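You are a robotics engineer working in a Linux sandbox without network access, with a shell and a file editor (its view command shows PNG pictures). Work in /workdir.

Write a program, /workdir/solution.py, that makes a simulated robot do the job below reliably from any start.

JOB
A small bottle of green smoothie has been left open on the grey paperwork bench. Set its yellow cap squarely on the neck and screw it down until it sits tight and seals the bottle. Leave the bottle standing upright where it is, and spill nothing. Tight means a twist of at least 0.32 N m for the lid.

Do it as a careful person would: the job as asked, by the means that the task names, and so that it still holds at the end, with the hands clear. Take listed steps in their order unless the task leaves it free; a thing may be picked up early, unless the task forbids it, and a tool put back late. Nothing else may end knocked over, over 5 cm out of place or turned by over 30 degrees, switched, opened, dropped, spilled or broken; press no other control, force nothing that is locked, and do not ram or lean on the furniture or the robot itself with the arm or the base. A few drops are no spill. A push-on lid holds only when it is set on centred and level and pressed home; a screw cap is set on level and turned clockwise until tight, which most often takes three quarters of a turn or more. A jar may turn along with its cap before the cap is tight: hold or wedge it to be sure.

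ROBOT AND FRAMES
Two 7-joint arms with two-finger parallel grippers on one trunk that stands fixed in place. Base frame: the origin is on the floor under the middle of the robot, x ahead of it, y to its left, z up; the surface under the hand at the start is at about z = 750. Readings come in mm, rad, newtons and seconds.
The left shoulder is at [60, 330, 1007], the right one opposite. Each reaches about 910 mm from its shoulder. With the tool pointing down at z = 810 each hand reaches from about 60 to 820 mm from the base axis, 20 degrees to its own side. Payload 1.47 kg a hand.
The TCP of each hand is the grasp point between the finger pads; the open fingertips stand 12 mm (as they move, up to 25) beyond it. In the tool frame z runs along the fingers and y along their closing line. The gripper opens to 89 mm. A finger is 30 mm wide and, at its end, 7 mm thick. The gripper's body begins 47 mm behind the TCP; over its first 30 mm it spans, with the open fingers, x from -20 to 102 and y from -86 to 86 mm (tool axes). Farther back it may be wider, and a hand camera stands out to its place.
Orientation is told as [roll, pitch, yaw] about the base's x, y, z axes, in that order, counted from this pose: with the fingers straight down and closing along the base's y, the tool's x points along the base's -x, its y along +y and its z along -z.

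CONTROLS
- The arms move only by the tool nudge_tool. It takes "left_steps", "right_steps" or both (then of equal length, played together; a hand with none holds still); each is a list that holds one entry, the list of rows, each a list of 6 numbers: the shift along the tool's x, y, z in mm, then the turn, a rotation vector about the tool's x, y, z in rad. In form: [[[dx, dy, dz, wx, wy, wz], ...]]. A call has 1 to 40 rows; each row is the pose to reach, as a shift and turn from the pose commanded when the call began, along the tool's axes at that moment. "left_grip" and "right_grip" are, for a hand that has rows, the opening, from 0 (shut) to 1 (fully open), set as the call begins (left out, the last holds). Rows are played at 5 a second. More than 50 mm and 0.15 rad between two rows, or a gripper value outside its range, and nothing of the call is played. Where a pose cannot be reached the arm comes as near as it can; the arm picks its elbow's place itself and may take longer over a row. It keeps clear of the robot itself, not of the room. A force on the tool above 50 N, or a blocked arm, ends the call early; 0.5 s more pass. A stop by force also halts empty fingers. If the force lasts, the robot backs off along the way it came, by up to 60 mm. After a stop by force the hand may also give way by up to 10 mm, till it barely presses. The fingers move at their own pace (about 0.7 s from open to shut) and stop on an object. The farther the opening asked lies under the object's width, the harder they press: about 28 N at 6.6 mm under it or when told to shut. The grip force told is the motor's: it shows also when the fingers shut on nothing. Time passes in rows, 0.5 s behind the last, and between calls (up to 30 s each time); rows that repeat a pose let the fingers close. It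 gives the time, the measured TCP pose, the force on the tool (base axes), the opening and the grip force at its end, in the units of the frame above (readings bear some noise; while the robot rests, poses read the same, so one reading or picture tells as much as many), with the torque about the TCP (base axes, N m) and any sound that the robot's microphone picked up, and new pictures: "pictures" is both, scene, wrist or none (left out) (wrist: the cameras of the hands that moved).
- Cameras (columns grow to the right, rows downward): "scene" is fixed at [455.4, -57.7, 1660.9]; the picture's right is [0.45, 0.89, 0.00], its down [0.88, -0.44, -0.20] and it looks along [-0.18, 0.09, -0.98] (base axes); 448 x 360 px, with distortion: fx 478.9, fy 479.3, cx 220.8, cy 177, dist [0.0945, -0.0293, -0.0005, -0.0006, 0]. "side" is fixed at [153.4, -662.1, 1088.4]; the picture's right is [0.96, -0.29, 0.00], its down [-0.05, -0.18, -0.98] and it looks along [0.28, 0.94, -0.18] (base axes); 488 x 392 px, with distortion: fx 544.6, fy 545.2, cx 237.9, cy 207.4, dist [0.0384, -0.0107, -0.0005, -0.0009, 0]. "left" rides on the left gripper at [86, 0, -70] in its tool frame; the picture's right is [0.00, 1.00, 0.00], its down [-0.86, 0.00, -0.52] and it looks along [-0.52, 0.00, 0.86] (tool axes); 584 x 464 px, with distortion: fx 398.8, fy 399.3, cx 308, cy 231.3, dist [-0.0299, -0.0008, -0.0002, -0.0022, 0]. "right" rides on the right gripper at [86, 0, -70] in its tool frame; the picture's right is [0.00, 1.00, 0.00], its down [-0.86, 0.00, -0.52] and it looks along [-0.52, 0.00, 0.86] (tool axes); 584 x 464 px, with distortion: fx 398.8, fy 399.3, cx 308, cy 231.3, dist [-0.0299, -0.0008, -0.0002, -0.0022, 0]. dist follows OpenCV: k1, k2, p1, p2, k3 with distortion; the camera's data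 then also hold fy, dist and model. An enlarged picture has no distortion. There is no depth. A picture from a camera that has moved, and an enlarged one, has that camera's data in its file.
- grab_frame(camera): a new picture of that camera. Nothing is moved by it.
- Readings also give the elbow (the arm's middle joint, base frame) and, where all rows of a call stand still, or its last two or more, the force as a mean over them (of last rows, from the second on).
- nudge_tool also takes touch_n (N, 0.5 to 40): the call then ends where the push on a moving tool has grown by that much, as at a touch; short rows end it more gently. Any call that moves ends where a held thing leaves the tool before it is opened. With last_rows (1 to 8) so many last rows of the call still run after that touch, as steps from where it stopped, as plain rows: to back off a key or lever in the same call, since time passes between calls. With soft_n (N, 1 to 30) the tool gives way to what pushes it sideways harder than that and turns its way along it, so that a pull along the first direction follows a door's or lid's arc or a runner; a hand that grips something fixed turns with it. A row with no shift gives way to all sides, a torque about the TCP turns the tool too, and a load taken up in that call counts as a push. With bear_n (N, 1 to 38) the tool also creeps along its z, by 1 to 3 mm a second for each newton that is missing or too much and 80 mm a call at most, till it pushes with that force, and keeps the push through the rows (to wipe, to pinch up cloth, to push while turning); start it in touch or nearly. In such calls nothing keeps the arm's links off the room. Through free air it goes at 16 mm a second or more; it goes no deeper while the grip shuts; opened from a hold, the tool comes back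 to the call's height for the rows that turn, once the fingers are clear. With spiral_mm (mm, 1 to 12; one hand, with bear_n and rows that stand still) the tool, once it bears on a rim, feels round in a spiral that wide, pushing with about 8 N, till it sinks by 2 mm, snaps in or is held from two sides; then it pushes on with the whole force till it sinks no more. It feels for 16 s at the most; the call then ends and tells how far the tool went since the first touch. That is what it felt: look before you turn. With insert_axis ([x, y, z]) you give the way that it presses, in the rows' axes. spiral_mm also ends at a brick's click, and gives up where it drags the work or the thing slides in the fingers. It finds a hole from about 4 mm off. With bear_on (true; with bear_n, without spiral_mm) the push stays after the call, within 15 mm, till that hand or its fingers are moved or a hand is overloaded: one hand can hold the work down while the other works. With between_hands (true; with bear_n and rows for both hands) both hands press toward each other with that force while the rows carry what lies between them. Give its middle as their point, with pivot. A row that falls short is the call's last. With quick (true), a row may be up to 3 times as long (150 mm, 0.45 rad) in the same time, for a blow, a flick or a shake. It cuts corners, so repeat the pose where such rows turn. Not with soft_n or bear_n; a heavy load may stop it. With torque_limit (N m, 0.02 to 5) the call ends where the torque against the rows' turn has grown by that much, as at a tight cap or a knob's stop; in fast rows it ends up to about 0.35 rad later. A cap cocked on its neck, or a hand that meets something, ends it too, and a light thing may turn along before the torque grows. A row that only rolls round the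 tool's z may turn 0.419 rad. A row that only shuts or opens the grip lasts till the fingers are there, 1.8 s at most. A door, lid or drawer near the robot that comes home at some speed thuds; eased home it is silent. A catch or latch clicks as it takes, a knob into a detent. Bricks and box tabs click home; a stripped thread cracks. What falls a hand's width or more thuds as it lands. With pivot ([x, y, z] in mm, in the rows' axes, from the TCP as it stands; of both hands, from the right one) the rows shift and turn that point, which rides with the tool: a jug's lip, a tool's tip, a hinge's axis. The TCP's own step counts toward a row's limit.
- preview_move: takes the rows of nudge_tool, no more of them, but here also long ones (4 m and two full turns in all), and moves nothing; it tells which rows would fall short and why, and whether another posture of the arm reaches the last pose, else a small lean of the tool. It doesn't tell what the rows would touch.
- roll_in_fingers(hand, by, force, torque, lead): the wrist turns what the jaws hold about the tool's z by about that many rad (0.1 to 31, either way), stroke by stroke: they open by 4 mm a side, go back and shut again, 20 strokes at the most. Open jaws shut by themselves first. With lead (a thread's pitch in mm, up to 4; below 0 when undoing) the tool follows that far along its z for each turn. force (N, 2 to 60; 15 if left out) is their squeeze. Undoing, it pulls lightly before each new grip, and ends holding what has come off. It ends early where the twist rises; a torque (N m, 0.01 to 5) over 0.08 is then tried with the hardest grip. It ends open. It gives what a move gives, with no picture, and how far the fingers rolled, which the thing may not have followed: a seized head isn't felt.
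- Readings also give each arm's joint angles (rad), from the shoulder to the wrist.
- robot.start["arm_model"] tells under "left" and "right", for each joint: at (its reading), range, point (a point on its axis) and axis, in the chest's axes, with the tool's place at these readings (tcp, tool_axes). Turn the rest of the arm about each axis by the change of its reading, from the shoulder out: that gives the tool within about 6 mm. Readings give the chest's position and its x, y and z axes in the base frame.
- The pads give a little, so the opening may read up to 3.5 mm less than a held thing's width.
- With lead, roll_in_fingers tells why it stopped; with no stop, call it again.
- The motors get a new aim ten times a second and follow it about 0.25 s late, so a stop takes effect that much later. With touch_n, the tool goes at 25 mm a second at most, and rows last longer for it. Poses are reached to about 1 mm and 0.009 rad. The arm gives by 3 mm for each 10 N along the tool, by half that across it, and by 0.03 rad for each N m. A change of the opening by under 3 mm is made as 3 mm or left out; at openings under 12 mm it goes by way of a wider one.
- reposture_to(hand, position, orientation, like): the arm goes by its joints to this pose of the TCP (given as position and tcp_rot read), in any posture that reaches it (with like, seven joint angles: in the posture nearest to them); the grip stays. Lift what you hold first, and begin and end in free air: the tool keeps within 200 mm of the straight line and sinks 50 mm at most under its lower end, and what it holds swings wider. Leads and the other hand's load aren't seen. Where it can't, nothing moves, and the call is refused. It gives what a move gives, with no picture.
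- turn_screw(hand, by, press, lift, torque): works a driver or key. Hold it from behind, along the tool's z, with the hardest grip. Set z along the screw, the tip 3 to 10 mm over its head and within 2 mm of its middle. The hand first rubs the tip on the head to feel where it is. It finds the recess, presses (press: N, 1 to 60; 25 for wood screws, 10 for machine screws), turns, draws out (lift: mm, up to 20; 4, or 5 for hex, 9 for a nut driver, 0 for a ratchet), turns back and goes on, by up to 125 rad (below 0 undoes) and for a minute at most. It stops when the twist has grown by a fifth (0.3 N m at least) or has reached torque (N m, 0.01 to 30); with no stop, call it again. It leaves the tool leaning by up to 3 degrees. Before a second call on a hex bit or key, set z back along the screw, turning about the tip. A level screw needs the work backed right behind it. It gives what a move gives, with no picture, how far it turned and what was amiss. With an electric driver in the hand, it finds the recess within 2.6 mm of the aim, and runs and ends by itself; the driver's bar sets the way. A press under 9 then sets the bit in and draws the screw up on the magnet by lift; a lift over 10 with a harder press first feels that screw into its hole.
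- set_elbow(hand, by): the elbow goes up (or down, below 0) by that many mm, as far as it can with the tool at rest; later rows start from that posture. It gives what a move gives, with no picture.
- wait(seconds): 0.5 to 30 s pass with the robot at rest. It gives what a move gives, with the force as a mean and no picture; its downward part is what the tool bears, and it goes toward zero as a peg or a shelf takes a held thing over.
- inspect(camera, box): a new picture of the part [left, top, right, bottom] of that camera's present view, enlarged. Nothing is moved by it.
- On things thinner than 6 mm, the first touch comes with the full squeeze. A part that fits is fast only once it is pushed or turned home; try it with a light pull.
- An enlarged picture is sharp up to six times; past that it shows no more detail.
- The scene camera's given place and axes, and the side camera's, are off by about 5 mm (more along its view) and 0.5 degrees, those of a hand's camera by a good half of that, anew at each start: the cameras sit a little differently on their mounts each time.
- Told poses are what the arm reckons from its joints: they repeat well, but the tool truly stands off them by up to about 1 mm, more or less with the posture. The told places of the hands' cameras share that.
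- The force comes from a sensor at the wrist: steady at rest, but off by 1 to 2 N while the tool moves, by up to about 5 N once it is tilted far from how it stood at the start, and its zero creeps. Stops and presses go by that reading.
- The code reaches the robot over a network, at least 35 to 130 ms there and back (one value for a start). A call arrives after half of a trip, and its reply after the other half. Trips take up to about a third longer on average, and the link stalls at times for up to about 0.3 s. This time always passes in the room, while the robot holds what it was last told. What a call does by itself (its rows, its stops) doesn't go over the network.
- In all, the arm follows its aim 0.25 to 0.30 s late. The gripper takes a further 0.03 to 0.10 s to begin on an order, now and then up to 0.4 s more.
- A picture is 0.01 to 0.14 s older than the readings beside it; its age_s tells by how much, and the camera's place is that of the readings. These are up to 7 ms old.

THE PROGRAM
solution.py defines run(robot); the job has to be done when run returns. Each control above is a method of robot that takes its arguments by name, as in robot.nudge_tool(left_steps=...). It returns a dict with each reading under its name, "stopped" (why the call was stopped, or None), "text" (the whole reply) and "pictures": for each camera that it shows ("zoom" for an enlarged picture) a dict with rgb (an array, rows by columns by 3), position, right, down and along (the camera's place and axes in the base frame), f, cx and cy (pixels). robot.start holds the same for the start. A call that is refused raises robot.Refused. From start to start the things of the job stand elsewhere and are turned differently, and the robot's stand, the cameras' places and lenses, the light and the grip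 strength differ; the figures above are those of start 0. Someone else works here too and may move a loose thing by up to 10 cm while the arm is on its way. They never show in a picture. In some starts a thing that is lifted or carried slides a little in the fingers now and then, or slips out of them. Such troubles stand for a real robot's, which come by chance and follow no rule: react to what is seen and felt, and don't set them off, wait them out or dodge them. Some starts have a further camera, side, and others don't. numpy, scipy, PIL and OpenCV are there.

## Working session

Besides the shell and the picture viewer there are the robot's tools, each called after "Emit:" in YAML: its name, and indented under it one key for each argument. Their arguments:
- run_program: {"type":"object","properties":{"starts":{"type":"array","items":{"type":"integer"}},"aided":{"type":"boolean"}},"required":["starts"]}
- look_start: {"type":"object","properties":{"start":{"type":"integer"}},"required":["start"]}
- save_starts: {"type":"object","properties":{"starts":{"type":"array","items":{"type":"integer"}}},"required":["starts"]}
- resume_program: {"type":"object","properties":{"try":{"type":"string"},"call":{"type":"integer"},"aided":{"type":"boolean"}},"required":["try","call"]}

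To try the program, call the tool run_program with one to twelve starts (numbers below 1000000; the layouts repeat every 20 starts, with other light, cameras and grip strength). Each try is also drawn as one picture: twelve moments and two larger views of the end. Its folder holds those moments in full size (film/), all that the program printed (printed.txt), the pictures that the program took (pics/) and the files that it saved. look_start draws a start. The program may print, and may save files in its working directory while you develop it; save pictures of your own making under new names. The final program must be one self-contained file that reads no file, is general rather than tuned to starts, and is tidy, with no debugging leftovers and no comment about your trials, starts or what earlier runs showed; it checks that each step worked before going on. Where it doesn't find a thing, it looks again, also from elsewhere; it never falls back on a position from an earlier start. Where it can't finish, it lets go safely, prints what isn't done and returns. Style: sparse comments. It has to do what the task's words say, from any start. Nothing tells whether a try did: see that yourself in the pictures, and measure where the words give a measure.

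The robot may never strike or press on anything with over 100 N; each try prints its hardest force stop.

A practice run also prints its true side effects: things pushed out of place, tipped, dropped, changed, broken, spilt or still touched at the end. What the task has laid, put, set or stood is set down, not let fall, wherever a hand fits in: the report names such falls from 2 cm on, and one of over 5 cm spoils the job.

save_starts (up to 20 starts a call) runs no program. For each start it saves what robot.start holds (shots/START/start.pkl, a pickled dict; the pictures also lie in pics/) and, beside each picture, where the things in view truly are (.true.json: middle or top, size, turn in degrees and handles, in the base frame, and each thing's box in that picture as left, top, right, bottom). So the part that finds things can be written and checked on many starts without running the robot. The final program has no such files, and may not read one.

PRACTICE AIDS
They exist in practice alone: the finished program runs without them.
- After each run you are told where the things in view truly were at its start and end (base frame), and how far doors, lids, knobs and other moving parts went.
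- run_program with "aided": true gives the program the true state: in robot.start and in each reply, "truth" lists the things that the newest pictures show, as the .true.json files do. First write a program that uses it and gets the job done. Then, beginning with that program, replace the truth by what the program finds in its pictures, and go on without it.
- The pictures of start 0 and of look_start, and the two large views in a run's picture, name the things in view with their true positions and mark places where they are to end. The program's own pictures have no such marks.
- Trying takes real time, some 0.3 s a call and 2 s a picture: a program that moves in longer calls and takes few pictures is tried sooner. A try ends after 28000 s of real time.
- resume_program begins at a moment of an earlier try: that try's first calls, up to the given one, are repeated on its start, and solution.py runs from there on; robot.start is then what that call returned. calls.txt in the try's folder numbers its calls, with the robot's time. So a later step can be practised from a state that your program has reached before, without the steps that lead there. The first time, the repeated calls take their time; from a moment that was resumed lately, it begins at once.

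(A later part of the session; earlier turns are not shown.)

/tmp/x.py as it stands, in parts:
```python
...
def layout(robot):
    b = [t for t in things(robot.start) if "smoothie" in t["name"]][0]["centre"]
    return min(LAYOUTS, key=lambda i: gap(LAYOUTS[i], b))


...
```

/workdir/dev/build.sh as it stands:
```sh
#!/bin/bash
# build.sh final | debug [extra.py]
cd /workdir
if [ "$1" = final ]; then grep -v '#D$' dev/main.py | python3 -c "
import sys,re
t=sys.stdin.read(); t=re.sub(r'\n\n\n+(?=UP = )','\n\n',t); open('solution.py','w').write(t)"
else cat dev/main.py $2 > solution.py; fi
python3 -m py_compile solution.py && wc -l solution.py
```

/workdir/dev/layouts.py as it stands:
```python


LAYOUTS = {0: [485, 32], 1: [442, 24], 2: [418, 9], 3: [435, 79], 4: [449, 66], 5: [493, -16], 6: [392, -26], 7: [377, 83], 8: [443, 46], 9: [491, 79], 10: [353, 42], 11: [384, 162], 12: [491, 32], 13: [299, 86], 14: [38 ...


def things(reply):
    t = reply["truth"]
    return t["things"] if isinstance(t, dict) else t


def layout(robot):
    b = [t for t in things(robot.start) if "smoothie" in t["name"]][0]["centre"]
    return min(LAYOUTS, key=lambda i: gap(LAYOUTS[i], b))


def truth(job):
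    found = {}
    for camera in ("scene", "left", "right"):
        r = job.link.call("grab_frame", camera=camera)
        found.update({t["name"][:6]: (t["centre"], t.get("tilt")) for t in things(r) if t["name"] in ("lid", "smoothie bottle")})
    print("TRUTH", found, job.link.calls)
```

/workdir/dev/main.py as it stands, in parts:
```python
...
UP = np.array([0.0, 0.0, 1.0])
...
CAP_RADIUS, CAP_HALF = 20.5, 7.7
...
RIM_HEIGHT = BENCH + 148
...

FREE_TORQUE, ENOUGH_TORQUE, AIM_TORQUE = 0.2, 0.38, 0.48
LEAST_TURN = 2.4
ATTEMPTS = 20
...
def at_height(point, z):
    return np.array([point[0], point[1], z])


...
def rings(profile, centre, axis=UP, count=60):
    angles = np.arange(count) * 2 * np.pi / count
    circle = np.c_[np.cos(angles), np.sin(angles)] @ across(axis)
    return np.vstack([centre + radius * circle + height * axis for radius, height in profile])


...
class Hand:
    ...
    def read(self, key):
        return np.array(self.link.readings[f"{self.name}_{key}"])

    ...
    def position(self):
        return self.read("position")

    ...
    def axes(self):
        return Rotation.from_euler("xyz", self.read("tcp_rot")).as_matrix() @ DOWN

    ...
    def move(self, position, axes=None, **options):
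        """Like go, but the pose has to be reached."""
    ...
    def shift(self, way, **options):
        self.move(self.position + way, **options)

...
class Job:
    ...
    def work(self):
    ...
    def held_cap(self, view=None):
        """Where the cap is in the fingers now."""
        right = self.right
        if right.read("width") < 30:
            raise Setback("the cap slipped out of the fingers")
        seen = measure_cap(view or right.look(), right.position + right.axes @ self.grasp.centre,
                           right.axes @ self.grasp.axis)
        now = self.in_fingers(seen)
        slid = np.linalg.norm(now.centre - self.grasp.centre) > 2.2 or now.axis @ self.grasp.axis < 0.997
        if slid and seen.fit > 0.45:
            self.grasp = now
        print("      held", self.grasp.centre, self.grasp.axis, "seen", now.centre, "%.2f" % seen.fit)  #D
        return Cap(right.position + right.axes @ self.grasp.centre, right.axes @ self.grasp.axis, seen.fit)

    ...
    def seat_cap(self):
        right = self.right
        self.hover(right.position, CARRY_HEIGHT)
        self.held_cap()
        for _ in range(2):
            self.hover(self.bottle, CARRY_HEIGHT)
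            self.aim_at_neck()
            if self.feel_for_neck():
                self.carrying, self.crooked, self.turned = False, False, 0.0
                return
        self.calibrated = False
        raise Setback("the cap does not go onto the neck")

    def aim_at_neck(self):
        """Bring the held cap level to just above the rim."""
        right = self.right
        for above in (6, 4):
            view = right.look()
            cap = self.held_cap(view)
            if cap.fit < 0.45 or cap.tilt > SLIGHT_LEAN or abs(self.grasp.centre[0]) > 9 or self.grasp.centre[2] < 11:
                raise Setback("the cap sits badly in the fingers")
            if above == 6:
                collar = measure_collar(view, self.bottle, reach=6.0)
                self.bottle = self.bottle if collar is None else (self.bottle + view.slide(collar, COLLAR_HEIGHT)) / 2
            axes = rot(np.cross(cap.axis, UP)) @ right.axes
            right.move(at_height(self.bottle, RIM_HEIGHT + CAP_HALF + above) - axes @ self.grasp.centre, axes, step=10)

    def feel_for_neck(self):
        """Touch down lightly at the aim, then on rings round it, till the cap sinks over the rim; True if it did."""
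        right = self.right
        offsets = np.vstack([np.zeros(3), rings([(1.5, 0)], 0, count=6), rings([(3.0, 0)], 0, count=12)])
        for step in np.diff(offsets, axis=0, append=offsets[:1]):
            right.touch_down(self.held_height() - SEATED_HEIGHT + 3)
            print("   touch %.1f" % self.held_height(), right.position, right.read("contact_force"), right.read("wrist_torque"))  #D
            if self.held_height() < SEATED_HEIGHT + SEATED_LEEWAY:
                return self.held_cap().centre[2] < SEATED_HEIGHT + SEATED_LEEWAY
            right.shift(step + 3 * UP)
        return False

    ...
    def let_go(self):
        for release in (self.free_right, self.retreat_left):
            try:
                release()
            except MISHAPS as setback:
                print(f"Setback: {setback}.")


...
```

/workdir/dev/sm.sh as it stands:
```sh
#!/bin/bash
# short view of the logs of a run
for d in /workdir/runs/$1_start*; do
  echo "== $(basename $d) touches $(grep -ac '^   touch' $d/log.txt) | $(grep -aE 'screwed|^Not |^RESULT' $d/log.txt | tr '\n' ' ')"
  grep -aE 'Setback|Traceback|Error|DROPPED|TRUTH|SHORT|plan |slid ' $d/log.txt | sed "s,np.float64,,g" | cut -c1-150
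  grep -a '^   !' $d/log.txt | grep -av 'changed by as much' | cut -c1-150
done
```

```bash
cd /workdir; dev/build.sh final; cmp solution.py dev/final_a.py; grep -av '^   !' runs/028_start48/log.txt | sed -n 8,45p | cut -c1-130; echo; python3 - <<'E'
import glob,re,numpy as np
# offset between first and successful touch, in all debug logs with a single seating
for f in sorted(glob.glob('/workdir/runs/02[0-8]_start*/log.txt'))+sorted(glob.glob('/workdir/runs/01[4-9]_start*/log.txt')):
    t=[l for l in open(f,errors='ignore') if l.startswith('   touch')]
    if len(t)>1:
        p=[np.array(re.search(r'\[([^\]]*)\]',l).group(1).split(),float) for l in t]
        print(f.split('/')[-2],len(t),(p[-1]-p[0])[:2].round(1), 'first torque', t[0].split(']')[2].strip())
E
```

```text
967 solution.py
   held 52.4 25.8 [-3.1  2.4  4. ]
      collar [443.69  46.23 886.59] 0.94 guess [444.46  45.92 880.  ] score 0.75
      collar [447.49  45.46 885.26] 0.94 guess [445.96  44.42 875.5 ] score 0.83
      collar [444.46  43.1  883.4 ] 1.00 guess [444.46  44.42 875.5 ] score 0.84
   calibration [445.55  44.44  -2.05  -0.55   2.08] misfit [-0.48  0.03 -0.    0.18 -0.38  0.01  0.3   0.35 -0.01]
      loose [440.33 -60.69 756.47] [ 0. -0.  1.] 1.00 2
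   plan spin 0.5 lean 0.00 room 22 gap 105
      take 170 [440.26 -60.18 757.2 ] [ 0. -0.  1.] 1.00
      take 70 [439.99 -60.24 758.03] [-0. -0.  1.] 1.00
      take 20 [440.12 -60.11 757.47] [-0.  0.  1.] 1.00
      way up: fits 1.00 0.71 contrast -0.11
   gripped [440.  -59.8 777.4] 40.4 26.1 [0.3 0.  0. ]
      held [ 0.26 -0.   19.7 ] [-0.01  0.   -1.  ] seen [-0.24  0.   19.95] 0.81
      held [-0.59  0.   26.36] [-0.  0. -1.] seen [-0.59  0.   26.36] 0.84
      collar [446.27  45.1  881.91] 0.98 guess [447.05  45.94 875.5 ] score 0.94
      held [-0.59  0.   26.36] [-0.  0. -1.] seen [-0.11  0.   25.96] 0.88
   touch 904.4 [445.7  43.4 930.8] [-0.1  0.1  0.8] [0.03 0.03 0.01]
   touch 904.8 [444.   44.4 931.2] [0.  0.2 0.3] [0.   0.01 0.  ]
   touch 904.6 [444.2  43.  931. ] [0.  0.  0.6] [0.01 0.02 0.01]
   touch 904.6 [444.8  41.7 931. ] [0.1 0.2 0.5] [ 0.    0.03 -0.01]
   touch 904.8 [446.1  42.4 931.2] [-0.1 -0.2  0.5] [0.02 0.01 0.  ]
   touch 904.7 [446.7  43.2 931.1] [ 0.3 -0.1  0.6] [ 0.05  0.04 -0.01]
   touch 896.4 [446.   44.9 922.8] [ 0.2 -0.2  0.2] [-0.04  0.    0.02]
      held [-0.59  0.   26.36] [-0.  0. -1.] seen [ 0.07  0.   26.58] 0.83
      on neck: both [446.2   43.99 896.83] 1.00 alone [446.85  43.79 896.18] [ 0. -0.  1.] 0.89
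   on neck [446.2   43.99 896.83] [0. 0. 1.] 1.00 [445.7   44.53 883.  ]
   twist 4.50 1.78 [445.9  45.  915. ] [-1.8  0.4  5.5] 0.390
   twist 4.58 1.85 [445.9  44.8 915. ] [-2.1  0.3  5.7] 0.490
      on neck: both [445.08  44.55 894.75] 0.99 alone [444.77  40.65 897.87] [-0.01 -0.25  0.97] 0.81
   end [445.08  44.55 894.75] [0. 0. 1.] 0.99 [445.7   44.53 883.  ]
The cap is screwed tight at 0.49 N m.

023_start14 3 [-0.8 -0.6] first torque [-0.06 -0.03  0.
023_start16 3 [-0.1 -0.8] first torque [-0.04  0.01  0.01
023_start9 4 [-0.2 -1.6] first torque [0.01 0.1  0.
024_start10 7 [-0.3  1.5] first torque [ 0.04 -0.05  0.
024_start15 7 [-0.1  1.6] first torque [0.03 0.01 0.01
025_start0 7 [-0.3  0. ] first torque [0.02 0.01 0.
025_start11 2 [-0.1 -0.1] first torque [ 0.08 -0.17 -0.01
025_start8 2 [-1.3  0.6] first torque [ 0.11 -0.02  0.
026_start2 4 [-0.8 -1.8] first torque [-0.03  0.    0.
026_start6 3 [-1. -1.] first torque [ 0.01 -0.05  0.
028_start48 7 [0.3 1.5] first torque [0.03 0.03 0.01
016_start0 7 [0.4 1. ] first torque [ 0.01 -0.03  0.
016_start5 4 [ 0.  -1.4] first torque [-0.01  0.08  0.01
018_start11 4 [ 0.1 -1.3] first torque [0.07 0.04 0.01
018_start3 3 [-1.5 -1.2] first torque [ 0.01  0.05 -0.01
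```

```bash
cd /workdir; python3 - <<'E'
p='dev/main.py'; t=open(p).read()
def rep(a,b,n=1):
    global t
    assert t.count(a)==n,(a,t.count(a)); t=t.replace(a,b)
rep('''
FREE_TORQUE, ENOUGH''','''# Where to feel for the neck, along the tool's x and y. The fingers centre the cap along y, so x is searched wider.
FEEL_OFFSETS = sorted(((1.3 * i + 0.65 * (j % 2), 1.1 * j) for i in range(-3, 4) for j in range(-2, 3)),
                      key=lambda offset: np.hypot(offset[0], 1.5 * offset[1]))[:25]

FREE_TORQUE, ENOUGH''')
rep('''        slid = np.linalg.norm(now.centre - self.grasp.centre) > 2.2 or now.axis @ self.grasp.axis < 0.997
        if slid and seen.fit > 0.45:
            self.grasp = now
''','''        if seen.fit > 0.45:
            slid = np.abs(now.centre - self.grasp.centre) > 1.8
            tipped = now.axis @ self.grasp.axis < 0.997
            self.grasp = now if tipped else self.grasp._replace(centre=np.where(slid, now.centre, self.grasp.centre))
''')
rep('''            self.aim_at_neck()
            if self.feel_for_neck():
''','''            if self.feel_for_neck(self.aim_at_neck()):
''')
rep('''"""Bring the held cap level to just above the rim."""''','''"""Bring the held cap level to just above the rim; gives the hand's place for that."""''')
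rep('''            right.move(at_height(self.bottle, RIM_HEIGHT + CAP_HALF + above) - axes @ self.grasp.centre, axes, step=10)
''','''            aim = at_height(self.bottle, RIM_HEIGHT + CAP_HALF + above) - axes @ self.grasp.centre
            right.move(aim, axes, step=10)
        return aim
''')
rep('''    def feel_for_neck(self):
        """Touch down lightly at the aim, then on rings round it, till the cap sinks over the rim; True if it did."""
        right = self.right
        offsets = np.vstack([np.zeros(3), rings([(1.5, 0)], 0, count=6), rings([(3.0, 0)], 0, count=12)])
        for step in np.diff(offsets, axis=0, append=offsets[:1]):
''','''    def feel_for_neck(self, aim):
        """Touch down lightly at the aim, then round it, till the cap sinks over the rim; True if it did."""
        right, height = self.right, aim[2]
        for offset in FEEL_OFFSETS:
            right.move(at_height(aim + right.axes[:, :2] @ offset, height))
''')
rep('''            right.shift(step + 3 * UP)
''','''            height = right.position[2] + 3
''')
open(p,'w').write(t)
E
cat > dev/x7.py <<'E'


def run(robot):
    """Aim errors on purpose; a cap that cannot be found."""
    import sys; sys.stdout = open("log.txt", "w", buffering=1)
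    n = layout(robot); j = Job(robot); r = j.right
    off = {0: (2.5, 0), 2: (0, 2.0), 3: (-2.2, -1.5), 7: (6, 3)}.get(n)
    aim = j.aim_at_neck
    def wrong():
        j.aim_at_neck = aim; print("DROPPED aim off", off)
        return aim() + r.axes[:, :2] @ off
    if off: j.aim_at_neck = wrong
    if n == 1: globals()["spot_caps"] = lambda view, bottle: []
    try: print("RESULT", j.work(), j.torque)
    except Hopeless as e: print("RESULT hopeless", e); j.let_go()
E
cat dev/layouts.py dev/x7.py > /tmp/x.py; dev/build.sh debug /tmp/x.py
```

```text
1033 solution.py
```

Emit:
run_program:
  starts: [0,2,3,7,1,48]
  aided: true

```text
start 0: the program ran to its end; ended at 121 s after 101 calls; force stops 0; side effects: none; picture: runs/029_start0/film.png
truly, at the start (base frame, mm): smoothie bottle middle [485.0, 32.0, 824.0], turned -87.0 degrees; lid middle [440.0, -60.0, 757.0], turned 180.0 degrees; set of invoices middle [625.0, -280.0, 756.0], turned -90.0 degrees; set of invoices middle [625.0, -280.0, 752.0], turned -92.0 degrees; set of order forms middle [625.0, -110.0, 752.0], turned -88.0 degrees
truly, at the end (base frame, mm): smoothie bottle middle [486.0, 31.0, 824.0], turned -85.0 degrees; lid middle [486.0, 31.0, 894.0], turned -84.0 degrees; training certificate middle [625.0, 230.0, 750.0], its own corners [[524.0, 309.0, 751.0], [517.0, 161.0, 750.0], [726.0, 151.0, 750.0], [734.0, 298.0, 750.0]], 100% lying open; set of contract pages middle [625.0, 60.0, 752.0], turned -92.0 degrees; set of order forms middle [625.0, -110.0, 752.0], turned -88.0 degrees; printing calculator zero key middle [755.0, 35.0, 785.0], slid to -0.0 (shut 0.0, open 2.0); printing calculator total key middle [755.0, 10.0, 785.0], slid to -0.0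 (shut 0.0, open 2.0); printing calculator one key middle [780.0, 35.0, 785.0], slid to -0.0 (shut 0.0, open 2.0); label printer print key middle [833.0, 147.0, 838.0], slid to -0.0 (shut 0.0, open 2.0); training certificate middle [625.0, 395.0, 750.0], its own corners [[519.0, 466.0, 750.0], [522.0, 318.0, 750.0], [732.0, 323.0, 750.0], [728.0, 471.0, 751.0]], 100% lying open; set of invoices middle [625.0, -280.0, 756.0], turned -90.0 degrees; set of invoices middle [625.0, -280.0, 752.0], turned -92.0 degrees; printing calculator power switch middle [759.0, -87.0, 787.0], turned to -12.0 degrees (shut -12.0, open 12.0); printing calculator two key middle [780.0, 10.0, 785.0], slid to -0.0 (shut 0.0, open 2.0); printing calculator three key middle [780.0, -15.0, 785.0], slid to -0.0 (shut 0.0, open 2.0); printing calculator four key middle [805.0, 35.0, 785.0], slid to -0.0 (shut 0.0, open 2.0)
truly, parts that move: printing calculator zero key slides from 0 (shut) to 2 (open) mm: -0 at the start, -0 to -0 on the way, -0 at the end; label printer print key slides from 0 (shut) to 2 (open) mm: -0 at the start, -0 to -0 on the way, -0 at the end; printing calculator total key slides from 0 (shut) to 2 (open) mm: -0 at the start, -0 to -0 on the way, -0 at the end; printing calculator one key slides from 0 (shut) to 2 (open) mm: -0 at the start, -0 to -0 on the way, -0 at the end; printing calculator two key slides from 0 (shut) to 2 (open) mm: -0 at the start, -0 to -0 on the way, -0 at the end; printing calculator four key slides from 0 (shut) to 2 (open) mm: -0 at the start, -0 to -0 on the way, -0 at the end; printing calculator three key slides from 0 (shut) to 2 (open) mm: -0 at the start, -0 to -0 on the way, -0 at the end; printing calculator five key slides from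 0 (shut) to 2 (open) mm: -0 at the start, -0 to -0 on the way, -0 at the end

start 2: the program ran to its end; ended at 93 s after 77 calls; force stops 0; side effects: none; picture: runs/029_start2/film.png
truly, at the start (base frame, mm): smoothie bottle middle [418.0, 9.0, 824.0], turned -5.0 degrees; lid middle [440.0, -110.0, 757.0], turned 180.0 degrees; set of order forms middle [625.0, -160.0, 752.0], turned -88.0 degrees; set of invoices middle [625.0, -330.0, 756.0], turned -90.0 degrees; set of invoices middle [625.0, -330.0, 752.0], turned -92.0 degrees; training certificate middle [625.0, 180.0, 750.0], its own corners [[524.0, 259.0, 751.0], [517.0, 111.0, 750.0], [726.0, 101.0, 750.0], [734.0, 248.0, 750.0]], 100% lying open
truly, at the end (base frame, mm): smoothie bottle middle [420.0, 8.0, 824.0], turned -2.0 degrees; lid middle [420.0, 8.0, 894.0], turned -96.0 degrees; training certificate middle [625.0, 180.0, 750.0], its own corners [[524.0, 259.0, 751.0], [517.0, 111.0, 750.0], [726.0, 101.0, 750.0], [734.0, 248.0, 750.0]], 100% lying open; set of contract pages middle [625.0, 10.0, 752.0], turned -92.0 degrees; set of order forms middle [625.0, -160.0, 752.0], turned -88.0 degrees; training certificate middle [625.0, 345.0, 750.0], its own corners [[519.0, 416.0, 750.0], [522.0, 268.0, 750.0], [732.0, 273.0, 750.0], [728.0, 421.0, 751.0]], 100% lying open; printing calculator zero key middle [755.0, -15.0, 785.0], slid to -0.0 (shut 0.0, open 2.0); printing calculator total key middle [755.0, -40.0, 785.0], slid to -0.0 (shut 0.0, open 2.0); set of invoices middle [625.0, -330.0, 756.0], turned -90.0 degrees; printing calculator one key middle [780.0, -15.0, 785.0], slid to -0.0 (shut 0.0, open 2.0); set of invoices middle [625.0, -330.0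, 752.0], turned -92.0 degrees; label printer print key middle [833.0, 97.0, 838.0], slid to -0.0 (shut 0.0, open 2.0); printing calculator two key middle [780.0, -40.0, 785.0], slid to -0.0 (shut 0.0, open 2.0); printing calculator three key middle [780.0, -65.0, 785.0], slid to -0.0 (shut 0.0, open 2.0); printing calculator four key middle [805.0, -15.0, 785.0], slid to -0.0 (shut 0.0, open 2.0); printing calculator plus key middle [780.0, -90.0, 785.0], slid to -0.0 (shut 0.0, open 2.0)
truly, parts that move: printing calculator zero key slides from 0 (shut) to 2 (open) mm: -0 at the start, -0 to -0 on the way, -0 at the end; label printer print key slides from 0 (shut) to 2 (open) mm: -0 at the start, -0 to -0 on the way, -0 at the end; printing calculator total key slides from 0 (shut) to 2 (open) mm: -0 at the start, -0 to -0 on the way, -0 at the end; printing calculator one key slides from 0 (shut) to 2 (open) mm: -0 at the start, -0 to -0 on the way, -0 at the end; printing calculator two key slides from 0 (shut) to 2 (open) mm: -0 at the start, -0 to -0 on the way, -0 at the end; printing calculator four key slides from 0 (shut) to 2 (open) mm: -0 at the start, -0 to -0 on the way, -0 at the end; printing calculator three key slides from 0 (shut) to 2 (open) mm: -0 at the start, -0 to -0 on the way, -0 at the end; printing calculator five key slides from 0 (shut) to 2 (open) mm: -0 at the start, -0 to -0 on the way, -0 at the end

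start 3: the program ran to its end; ended at 116 s after 97 calls; force stops 0; side effects: none; picture: runs/029_start3/film.png
truly, at the start (base frame, mm): smoothie bottle middle [435.0, 79.0, 824.0], turned -53.0 degrees; lid middle [440.0, -60.0, 757.0], turned 180.0 degrees; set of order forms middle [625.0, -110.0, 752.0], turned -88.0 degrees; set of invoices middle [625.0, -280.0, 756.0], turned -90.0 degrees; set of invoices middle [625.0, -280.0, 752.0], turned -92.0 degrees; set of contract pages middle [625.0, 60.0, 752.0], turned -92.0 degrees; printing calculator power switch middle [759.0, -87.0, 787.0], turned to -12.0 degrees (shut -12.0, open 12.0); training certificate middle [625.0, 230.0, 750.0], its own corners [[524.0, 309.0, 751.0], [517.0, 161.0, 750.0], [726.0, 151.0, 750.0], [734.0, 298.0, 750.0]], 100% lying open; printing calculator total key middle [755.0, 10.0, 785.0], slid to -0.0 (shut 0.0, open 2.0); printing calculator plus key middle [780.0, -40.0, 785.0], slid to -0.0 (shut 0.0, open 2.0)
truly, at the end (base frame, mm): smoothie bottle middle [433.0, 79.0, 824.0], turned -56.0 degrees; lid middle [433.0, 79.0, 894.0], turned -80.0 degrees; training certificate middle [625.0, 230.0, 750.0], its own corners [[524.0, 309.0, 751.0], [517.0, 161.0, 750.0], [726.0, 151.0, 750.0], [734.0, 298.0, 750.0]], 100% lying open; set of contract pages middle [625.0, 60.0, 752.0], turned -92.0 degrees; set of order forms middle [625.0, -110.0, 752.0], turned -88.0 degrees; training certificate middle [625.0, 395.0, 750.0], its own corners [[519.0, 466.0, 750.0], [522.0, 318.0, 750.0], [732.0, 323.0, 750.0], [728.0, 471.0, 751.0]], 100% lying open; printing calculator zero key middle [755.0, 35.0, 785.0], slid to -0.0 (shut 0.0, open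 2.0); printing calculator total key middle [755.0, 10.0, 785.0], slid to -0.0 (shut 0.0, open 2.0); label printer print key middle [833.0, 147.0, 838.0], slid to -0.0 (shut 0.0, open 2.0); printing calculator one key middle [780.0, 35.0, 785.0], slid to -0.0 (shut 0.0, open 2.0); printing calculator power switch middle [759.0, -87.0, 787.0], turned to -12.0 degrees (shut -12.0, open 12.0); set of invoices middle [625.0, -280.0, 756.0], turned -90.0 degrees; set of invoices middle [625.0, -280.0, 752.0], turned -92.0 degrees; printing calculator two key middle [780.0, 10.0, 785.0], slid to -0.0 (shut 0.0, open 2.0); printing calculator plus key middle [780.0, -40.0, 785.0], slid to -0.0 (shut 0.0, open 2.0); printing calculator four key middle [805.0, 35.0, 785.0], slid to -0.0 (shut 0.0, open 2.0)
truly, parts that move: printing calculator power switch turns from -12 (shut) to 12 (open) degrees: -12 at the start, -12 to -12 on the way, -12 at the end; printing calculator total key slides from 0 (shut) to 2 (open) mm: -0 at the start, -0 to -0 on the way, -0 at the end; printing calculator plus key slides from 0 (shut) to 2 (open) mm: -0 at the start, -0 to -0 on the way, -0 at the end; label printer print key slides from 0 (shut) to 2 (open) mm: -0 at the start, -0 to -0 on the way, -0 at the end; printing calculator zero key slides from 0 (shut) to 2 (open) mm: -0 at the start, -0 to -0 on the way, -0 at the end; printing calculator one key slides from 0 (shut) to 2 (open) mm: -0 at the start, -0 to -0 on the way, -0 at the end; printing calculator two key slides from 0 (shut) to 2 (open) mm: -0 at the start, -0 to -0 on the way, -0 at the end; printing calculator four key slides from 0 (shut) to 2 (open) mm: -0 at the start, -0 to -0 on the way, -0 at the end

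start 7: the program ran to its end; ended at 154 s after 134 calls; force stops 0; side effects: none; picture: runs/029_start7/film.png
truly, at the start (base frame, mm): smoothie bottle middle [377.0, 83.0, 824.0], turned -34.0 degrees; lid middle [440.0, -60.0, 757.0], turned 180.0 degrees; set of order forms middle [625.0, -110.0, 752.0], turned -88.0 degrees
truly, at the end (base frame, mm): smoothie bottle middle [376.0, 83.0, 824.0], turned -35.0 degrees; lid middle [376.0, 83.0, 894.0], turned -76.0 degrees; training certificate middle [625.0, 230.0, 750.0], its own corners [[524.0, 309.0, 751.0], [517.0, 161.0, 750.0], [726.0, 151.0, 750.0], [734.0, 298.0, 750.0]], 100% lying open; set of contract pages middle [625.0, 60.0, 752.0], turned -92.0 degrees; training certificate middle [625.0, 395.0, 750.0], its own corners [[519.0, 466.0, 750.0], [522.0, 318.0, 750.0], [732.0, 323.0, 750.0], [728.0, 471.0, 751.0]], 100% lying open; set of order forms middle [625.0, -110.0, 752.0], turned -88.0 degrees; set of invoices middle [625.0, -280.0, 756.0], turned -90.0 degrees
truly, parts that move: printing calculator zero key slides from 0 (shut) to 2 (open) mm: -0 at the start, -0 to -0 on the way, -0 at the end; label printer print key slides from 0 (shut) to 2 (open) mm: -0 at the start, -0 to -0 on the way, -0 at the end; printing calculator total key slides from 0 (shut) to 2 (open) mm: -0 at the start, -0 to -0 on the way, -0 at the end; printing calculator one key slides from 0 (shut) to 2 (open) mm: -0 at the start, -0 to -0 on the way, -0 at the end; printing calculator two key slides from 0 (shut) to 2 (open) mm: -0 at the start, -0 to -0 on the way, -0 at the end; printing calculator four key slides from 0 (shut) to 2 (open) mm: -0 at the start, -0 to -0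 on the way, -0 at the end; printing calculator three key slides from 0 (shut) to 2 (open) mm: -0 at the start, -0 to -0 on the way, -0 at the end; printing calculator five key slides from 0 (shut) to 2 (open) mm: -0 at the start, -0 to -0 on the way, -0 at the end

start 1: the program ran to its end; ended at 62 s after 49 calls; force stops 0; side effects: none; picture: runs/029_start1/film.png
truly, at the start (base frame, mm): smoothie bottle middle [442.0, 24.0, 824.0], turned 111.0 degrees; lid middle [440.0, -60.0, 757.0], turned 180.0 degrees; training certificate middle [625.0, 230.0, 750.0], its own corners [[524.0, 309.0, 751.0], [517.0, 161.0, 750.0], [726.0, 151.0, 750.0], [734.0, 298.0, 750.0]], 100% lying open; set of contract pages middle [625.0, 60.0, 752.0], turned -92.0 degrees; set of invoices middle [625.0, -280.0, 756.0], turned -90.0 degrees; set of invoices middle [625.0, -280.0, 752.0], turned -92.0 degrees; set of order forms middle [625.0, -110.0, 752.0], turned -88.0 degrees; training certificate middle [625.0, 395.0, 750.0], its own corners [[519.0, 466.0, 750.0], [522.0, 318.0, 750.0], [732.0, 323.0, 750.0], [728.0, 471.0, 751.0]], 100% lying open; printing calculator zero key middle [755.0, 35.0, 785.0], slid to -0.0 (shut 0.0, open 2.0); printing calculator total key middle [755.0, 10.0, 785.0], slid to -0.0 (shut 0.0, open 2.0); label printer print key middle [833.0, 147.0, 838.0], slid to -0.0 (shut 0.0, open 2.0); printing calculator one key middle [780.0, 35.0, 785.0], slid to -0.0 (shut 0.0, open 2.0); printing calculator power switch middle [759.0, -87.0, 787.0], turned to -12.0 degrees (shut -12.0, open 12.0)
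truly, at the end (base frame, mm): smoothie bottle middle [444.0, 23.0, 824.0], turned 112.0 degrees; pencil middle [622.0, 540.0, 753.0], turned -179.0 degrees; pencil middle [622.0, 570.0, 753.0], turned 178.0 degrees; pencil middle [622.0, 600.0, 753.0], turned -176.0 degrees; set of invoices middle [625.0, -280.0, 756.0], turned -90.0 degrees; set of invoices middle [625.0, -280.0, 752.0], turned -92.0 degrees; training certificate middle [625.0, 395.0, 750.0], its own corners [[519.0, 466.0, 750.0], [522.0, 318.0, 750.0], [732.0, 323.0, 750.0], [728.0, 471.0, 751.0]], 100% lying open; stock card middle [620.0, 670.0, 750.0], turned 179.0 degrees; lid middle [440.0, -60.0, 757.0], turned 180.0 degrees; out tray middle [375.0, 820.0, 770.0], turned -90.0 degrees; label roll middle [640.0, -600.0, 785.0], turned 180.0 degrees; billing card middle [620.0, 770.0, 750.0], turned 180.0 degrees; set of order forms middle [625.0, -110.0, 752.0], turned -88.0 degrees; filing tray middle [380.0, -700.0, 770.0], turned -90.0 degrees; training certificate middle [625.0, 230.0, 750.0], its own corners [[524.0, 309.0, 751.0], [517.0, 161.0, 750.0], [726.0, 151.0, 750.0], [734.0, 298.0, 750.0]], 100% lying open
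truly, parts that move: printing calculator zero key slides from 0 (shut) to 2 (open) mm: -0 at the start, -0 to -0 on the way, -0 at the end; printing calculator total key slides from 0 (shut) to 2 (open) mm: -0 at the start, -0 to -0 on the way, -0 at the end; label printer print key slides from 0 (shut) to 2 (open) mm: -0 at the start, -0 to -0 on the way, -0 at the end; printing calculator one key slides from 0 (shut) to 2 (open) mm: -0 at the start, -0 to -0 on the way, -0 at the end; printing calculator power switch turns from -12 (shut) to 12 (open) degrees: -12 at the start, -12 to -12 on the way, -12 at the end; printing calculator two key slides from 0 (shut) to 2 (open) mm: -0 at the start, -0 to -0 on the way, -0 at the end; printing calculator four key slides from 0 (shut) to 2 (open) mm: -0 at the start, -0 to -0 on the way, -0 at the end; printing calculator three key slides from 0 (shut) to 2 (open) mm: -0 at the start, -0 to -0 on the way, -0 at the end

start 48: the program ran to its end; ended at 94 s after 79 calls; force stops 0; side effects: none; picture: runs/029_start48/film.png
truly, at the start (base frame, mm): smoothie bottle middle [443.0, 46.0, 824.0], turned -151.0 degrees; lid middle [440.0, -60.0, 757.0], turned 180.0 degrees; set of order forms middle [625.0, -110.0, 752.0], turned -88.0 degrees; set of invoices middle [625.0, -280.0, 756.0], turned -90.0 degrees; set of invoices middle [625.0, -280.0, 752.0], turned -92.0 degrees
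truly, at the end (base frame, mm): smoothie bottle middle [445.0, 45.0, 824.0], turned -149.0 degrees; lid middle [445.0, 45.0, 894.0], turned -77.0 degrees; training certificate middle [625.0, 230.0, 750.0], its own corners [[524.0, 309.0, 751.0], [517.0, 161.0, 750.0], [726.0, 151.0, 750.0], [734.0, 298.0, 750.0]], 100% lying open; set of contract pages middle [625.0, 60.0, 752.0], turned -92.0 degrees; set of order forms middle [625.0, -110.0, 752.0], turned -88.0 degrees; training certificate middle [625.0, 395.0, 750.0], its own corners [[519.0, 466.0, 750.0], [522.0, 318.0, 750.0], [732.0, 323.0, 750.0], [728.0, 471.0, 751.0]], 100% lying open; printing calculator zero key middle [755.0, 35.0, 785.0], slid to -0.0 (shut 0.0, open 2.0); printing calculator total key middle [755.0, 10.0, 785.0], slid to -0.0 (shut 0.0, open 2.0); printing calculator one key middle [780.0, 35.0, 785.0], slid to -0.0 (shut 0.0, open 2.0); set of invoices middle [625.0, -280.0, 756.0], turned -90.0 degrees; label printer print key middle [833.0, 147.0, 838.0], slid to -0.0 (shut 0.0, open 2.0); set of invoices middle [625.0, -280.0, 752.0], turned -92.0 degrees; printing calculator two key middle [780.0, 10.0, 785.0], slid to -0.0 (shut 0.0, open 2.0); printing calculator power switch middle [759.0, -87.0, 787.0], turned to -12.0 degrees (shut -12.0, open 12.0); printing calculator three key middle [780.0, -15.0, 785.0], slid to -0.0 (shut 0.0, open 2.0); printing calculator four key middle [805.0, 35.0, 785.0], slid to -0.0 (shut 0.0, open 2.0)
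truly, parts that move: printing calculator zero key slides from 0 (shut) to 2 (open) mm: -0 at the start, -0 to -0 on the way, -0 at the end; label printer print key slides from 0 (shut) to 2 (open) mm: -0 at the start, -0 to -0 on the way, -0 at the end; printing calculator total key slides from 0 (shut) to 2 (open) mm: -0 at the start, -0 to -0 on the way, -0 at the end; printing calculator one key slides from 0 (shut) to 2 (open) mm: -0 at the start, -0 to -0 on the way, -0 at the end; printing calculator two key slides from 0 (shut) to 2 (open) mm: -0 at the start, -0 to -0 on the way, -0 at the end; printing calculator four key slides from 0 (shut) to 2 (open) mm: -0 at the start, -0 to -0 on the way, -0 at the end; printing calculator three key slides from 0 (shut) to 2 (open) mm: -0 at the start, -0 to -0 on the way, -0 at the end; printing calculator five key slides from 0 (shut) to 2 (open) mm: -0 at the start, -0 to -0 on the way, -0 at the end
```

```bash
cd /workdir; dev/sm.sh 029; for s in 0 2 3 48; do echo "--- $s"; grep -aE 'touch|held \[|twist' runs/029_start$s/log.txt | cut -c1-110; done
```

```text
== 029_start0 touches 12 | RESULT True 0.5599999999999999 
   plan spin -0.5 lean 0.00 room 22 gap 103
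DROPPED aim off (2.5, 0)
== 029_start1 touches 0 | RESULT hopeless the cap is not to be seen 
== 029_start2 touches 1 | RESULT True 0.48 
   plan spin 0.0 lean 0.00 room 22 gap 120
DROPPED aim off (0, 2.0)
== 029_start3 touches 11 | RESULT True 0.51 
   plan spin 0.0 lean 0.00 room 22 gap 138
DROPPED aim off (-2.2, -1.5)
== 029_start48 touches 1 | RESULT True 0.57 
   plan spin -0.1 lean 0.00 room 22 gap 106
== 029_start7 touches 26 | RESULT True 0.5499999999999999 
   plan spin 0.0 lean 0.00 room 22 gap 156
DROPPED aim off (6, 3)
--- 0
      held [ 0.58 -0.   20.  ] [ 0.01 -0.   -1.  ] seen [ 0.27 -0.   20.62] 0.79
      held [ 0.58 -0.   20.  ] [ 0.01 -0.   -1.  ] seen [-0.24  0.   20.63] 0.83
      held [ 0.58 -0.   20.  ] [ 0.01 -0.   -1.  ] seen [-0.03  0.   21.17] 0.82
   touch 905.6 [486.   28.8 925.6] [-0.1 -0.2  0.5] [0.02 0.02 0.  ]
   touch 905.9 [485.7  30.5 925.9] [-0.4 -0.1  0.6] [ 0.02 -0.03  0.  ]
   touch 906.0 [486.5  26.9 926. ] [-0.5  0.   0.6] [ 0.   -0.03  0.01]
   touch 905.8 [486.8  29.8 925.8] [-0.2 -0.3  0.6] [0.05 0.   0.  ]
   touch 906.0 [484.5  29.6 926. ] [-0.4 -0.2  0.3] [ 0.02 -0.03  0.  ]
   touch 905.8 [487.9  28.4 925.8] [-0.3 -0.1  0.5] [ 0.02 -0.02  0.  ]
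   touch 905.9 [484.   28.3 925.9] [-0.4 -0.3  0.7] [ 0.04 -0.02  0.  ]
   touch 905.9 [487.1  30.5 925.9] [-0.4  0.1  0.4] [ 0.01 -0.03  0.01]
   touch 905.9 [484.5  30.5 925.9] [-0.4 -0.1  0.6] [ 0.03 -0.03  0.  ]
   touch 905.9 [487.7  27.2 925.9] [-0.3 -0.1  0.6] [ 0.02 -0.01  0.  ]
   touch 905.9 [485.2  26.1 925.9] [-0.4 -0.2  0.4] [ 0.02 -0.02  0.  ]
   touch 897.0 [485.5  32.3 917. ] [-0.4 -0.5  0.2] [ 0.07 -0.07  0.  ]
      held [ 0.58 -0.   20.  ] [ 0.01 -0.   -1.  ] seen [-0.21 -0.   20.91] 0.82
   twist 4.50 1.73 [486.   32.6 913.6] [-2.4  1.1  5.8] 0.360
   twist 4.58 1.80 [486.   32.8 913.6] [-2.4  1.1  6.2] 0.460
   twist 4.66 1.87 [485.9  32.7 913.6] [-1.4  1.5  5.7] 0.560
--- 2
      held [-0.33 -0.   19.6 ] [ 0.  0. -1.] seen [-0.95  0.   20.39] 0.81
      held [-0.33 -0.   19.6 ] [ 0.  0. -1.] seen [-0.99 -0.   20.73] 0.83
      held [-0.33 -0.   19.6 ] [ 0.  0. -1.] seen [-0.75 -0.   20.13] 0.71
   touch 898.7 [419.    7.8 918.3] [-0.3  0.   0.1] [ 0.   -0.03  0.01]
      held [-0.33 -0.   19.6 ] [ 0.  0. -1.] seen [-1.33 -0.   19.55] 0.76
   twist 4.80 2.01 [419.9   8.5 913.9] [-2.1 -1.4  5.7] 0.480
--- 3
      held [ 0.2  0.  19.7] [-0. -0. -1.] seen [ 0.59  0.   19.77] 0.79
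      held [ 0.2  0.  19.7] [-0. -0. -1.] seen [-0.24  0.   20.21] 0.77
      held [ 0.2  0.  19.7] [-0. -0. -1.] seen [ 0.06 -0.   19.81] 0.77
   touch 906.0 [434.9  80.1 925.7] [-0.1 -0.4  0.2] [ 0.05 -0.01  0.  ]
   touch 905.9 [434.9  81.3 925.6] [ 0.1 -0.2  0.3] [0.01 0.02 0.01]
   touch 905.6 [434.7  78.3 925.3] [ 0.2 -0.1  0.3] [0.01 0.02 0.  ]
   touch 906.0 [437.1  80.2 925.7] [ 0.1 -0.2  0.3] [0.03 0.01 0.  ]
   touch 905.8 [433.7  81.1 925.5] [ 0.1 -0.3  0.3] [0.02 0.02 0.  ]
   touch 905.9 [436.8  79.  925.6] [ 0.  -0.2  0.3] [0.03 0.   0.01]
   touch 905.7 [433.9  79.1 925.4] [-0.1 -0.3  0.3] [0.03 0.   0.  ]
   touch 905.8 [436.   81.6 925.5] [-0.2  0.   0.3] [ 0.01 -0.01  0.  ]
   touch 905.7 [434.   81.8 925.4] [-0.1 -0.1  0.5] [ 0.02 -0.01  0.  ]
   touch 905.6 [436.3  78.3 925.3] [0.  0.  0.3] [ 0.02  0.01 -0.01]
   touch 897.4 [433.3  77.7 917.1] [-0.1  0.1  0.5] [0.02 0.05 0.  ]
      held [ 0.2  0.  19.7] [-0. -0. -1.] seen [-0.21 -0.   20.09] 0.83
   twist 4.50 1.77 [433.8  78.2 914.2] [-1.5 -0.3  5.1] 0.440
   twist 4.58 1.84 [433.7  78.6 914.1] [-1.5 -0.6  6.9] 0.510
--- 48
      held [ 0.47 -0.   25.69] [-0. -0. -1.] seen [-0.11 -0.   25.69] 0.79
      held [ 0.47 -0.   25.69] [-0. -0. -1.] seen [-0.58  0.   26.02] 0.79
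      held [ 0.47 -0.   25.69] [-0. -0. -1.] seen [ 0.21  0.   25.61] 0.84
   touch 897.0 [445.   45.1 922.7] [ 0.1 -0.1  0.5] [ 0.03  0.11 -0.01]
      held [ 0.47 -0.   25.69] [-0. -0. -1.] seen [-0.53  0.   26.1 ] 0.79
   twist 4.50 1.76 [445.   44.4 913.6] [ 0.1 -1.6  4.5] 0.400
   twist 4.58 1.83 [444.9  44.7 913.6] [-0.2 -2.3  4.9] 0.460
   twist 4.66 1.90 [445.1  44.7 913.6] [-1.7 -2.2  7. ] 0.570
```

```bash
cd /workdir; dev/build.sh final; cp solution.py dev/final_b.py; awk 'length>120{print FILENAME": "FNR": "length}' solution.py; diff dev/final_a.py solution.py
```

```text
972 solution.py
47a48,50
> # Where to feel for the neck, along the tool's x and y. The fingers centre the cap along y, so x is searched wider.
> FEEL_OFFSETS = sorted(((1.3 * i + 0.65 * (j % 2), 1.1 * j) for i in range(-3, 4) for j in range(-2, 3)),
>                       key=lambda offset: np.hypot(offset[0], 1.5 * offset[1]))[:25]
812,814c815,818
<         slid = np.linalg.norm(now.centre - self.grasp.centre) > 2.2 or now.axis @ self.grasp.axis < 0.997
<         if slid and seen.fit > 0.45:
<             self.grasp = now
---
>         if seen.fit > 0.45:
>             slid = np.abs(now.centre - self.grasp.centre) > 1.8
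>             tipped = now.axis @ self.grasp.axis < 0.997
>             self.grasp = now if tipped else self.grasp._replace(centre=np.where(slid, now.centre, self.grasp.centre))
860,861c864
<             self.aim_at_neck()
<             if self.feel_for_neck():
---
>             if self.feel_for_neck(self.aim_at_neck()):
868c871
<         """Bring the held cap level to just above the rim."""
---
>         """Bring the held cap level to just above the rim; gives the hand's place for that."""
879,885c882,890
<             right.move(at_height(self.bottle, RIM_HEIGHT + CAP_HALF + above) - axes @ self.grasp.centre, axes, step=10)
< 
<     def feel_for_neck(self):
<         """Touch down lightly at the aim, then on rings round it, till the cap sinks over the rim; True if it did."""
<         right = self.right
<         offsets = np.vstack([np.zeros(3), rings([(1.5, 0)], 0, count=6), rings([(3.0, 0)], 0, count=12)])
<         for step in np.diff(offsets, axis=0, append=offsets[:1]):
---
>             aim = at_height(self.bottle, RIM_HEIGHT + CAP_HALF + above) - axes @ self.grasp.centre
>             right.move(aim, axes, step=10)
>         return aim
> 
>     def feel_for_neck(self, aim):
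>         """Touch down lightly at the aim, then round it, till the cap sinks over the rim; True if it did."""
>         right, height = self.right, aim[2]
>         for offset in FEEL_OFFSETS:
>             right.move(at_height(aim + right.axes[:, :2] @ offset, height))
889c894
<             right.shift(step + 3 * UP)
---
>             height = right.position[2] + 3
```

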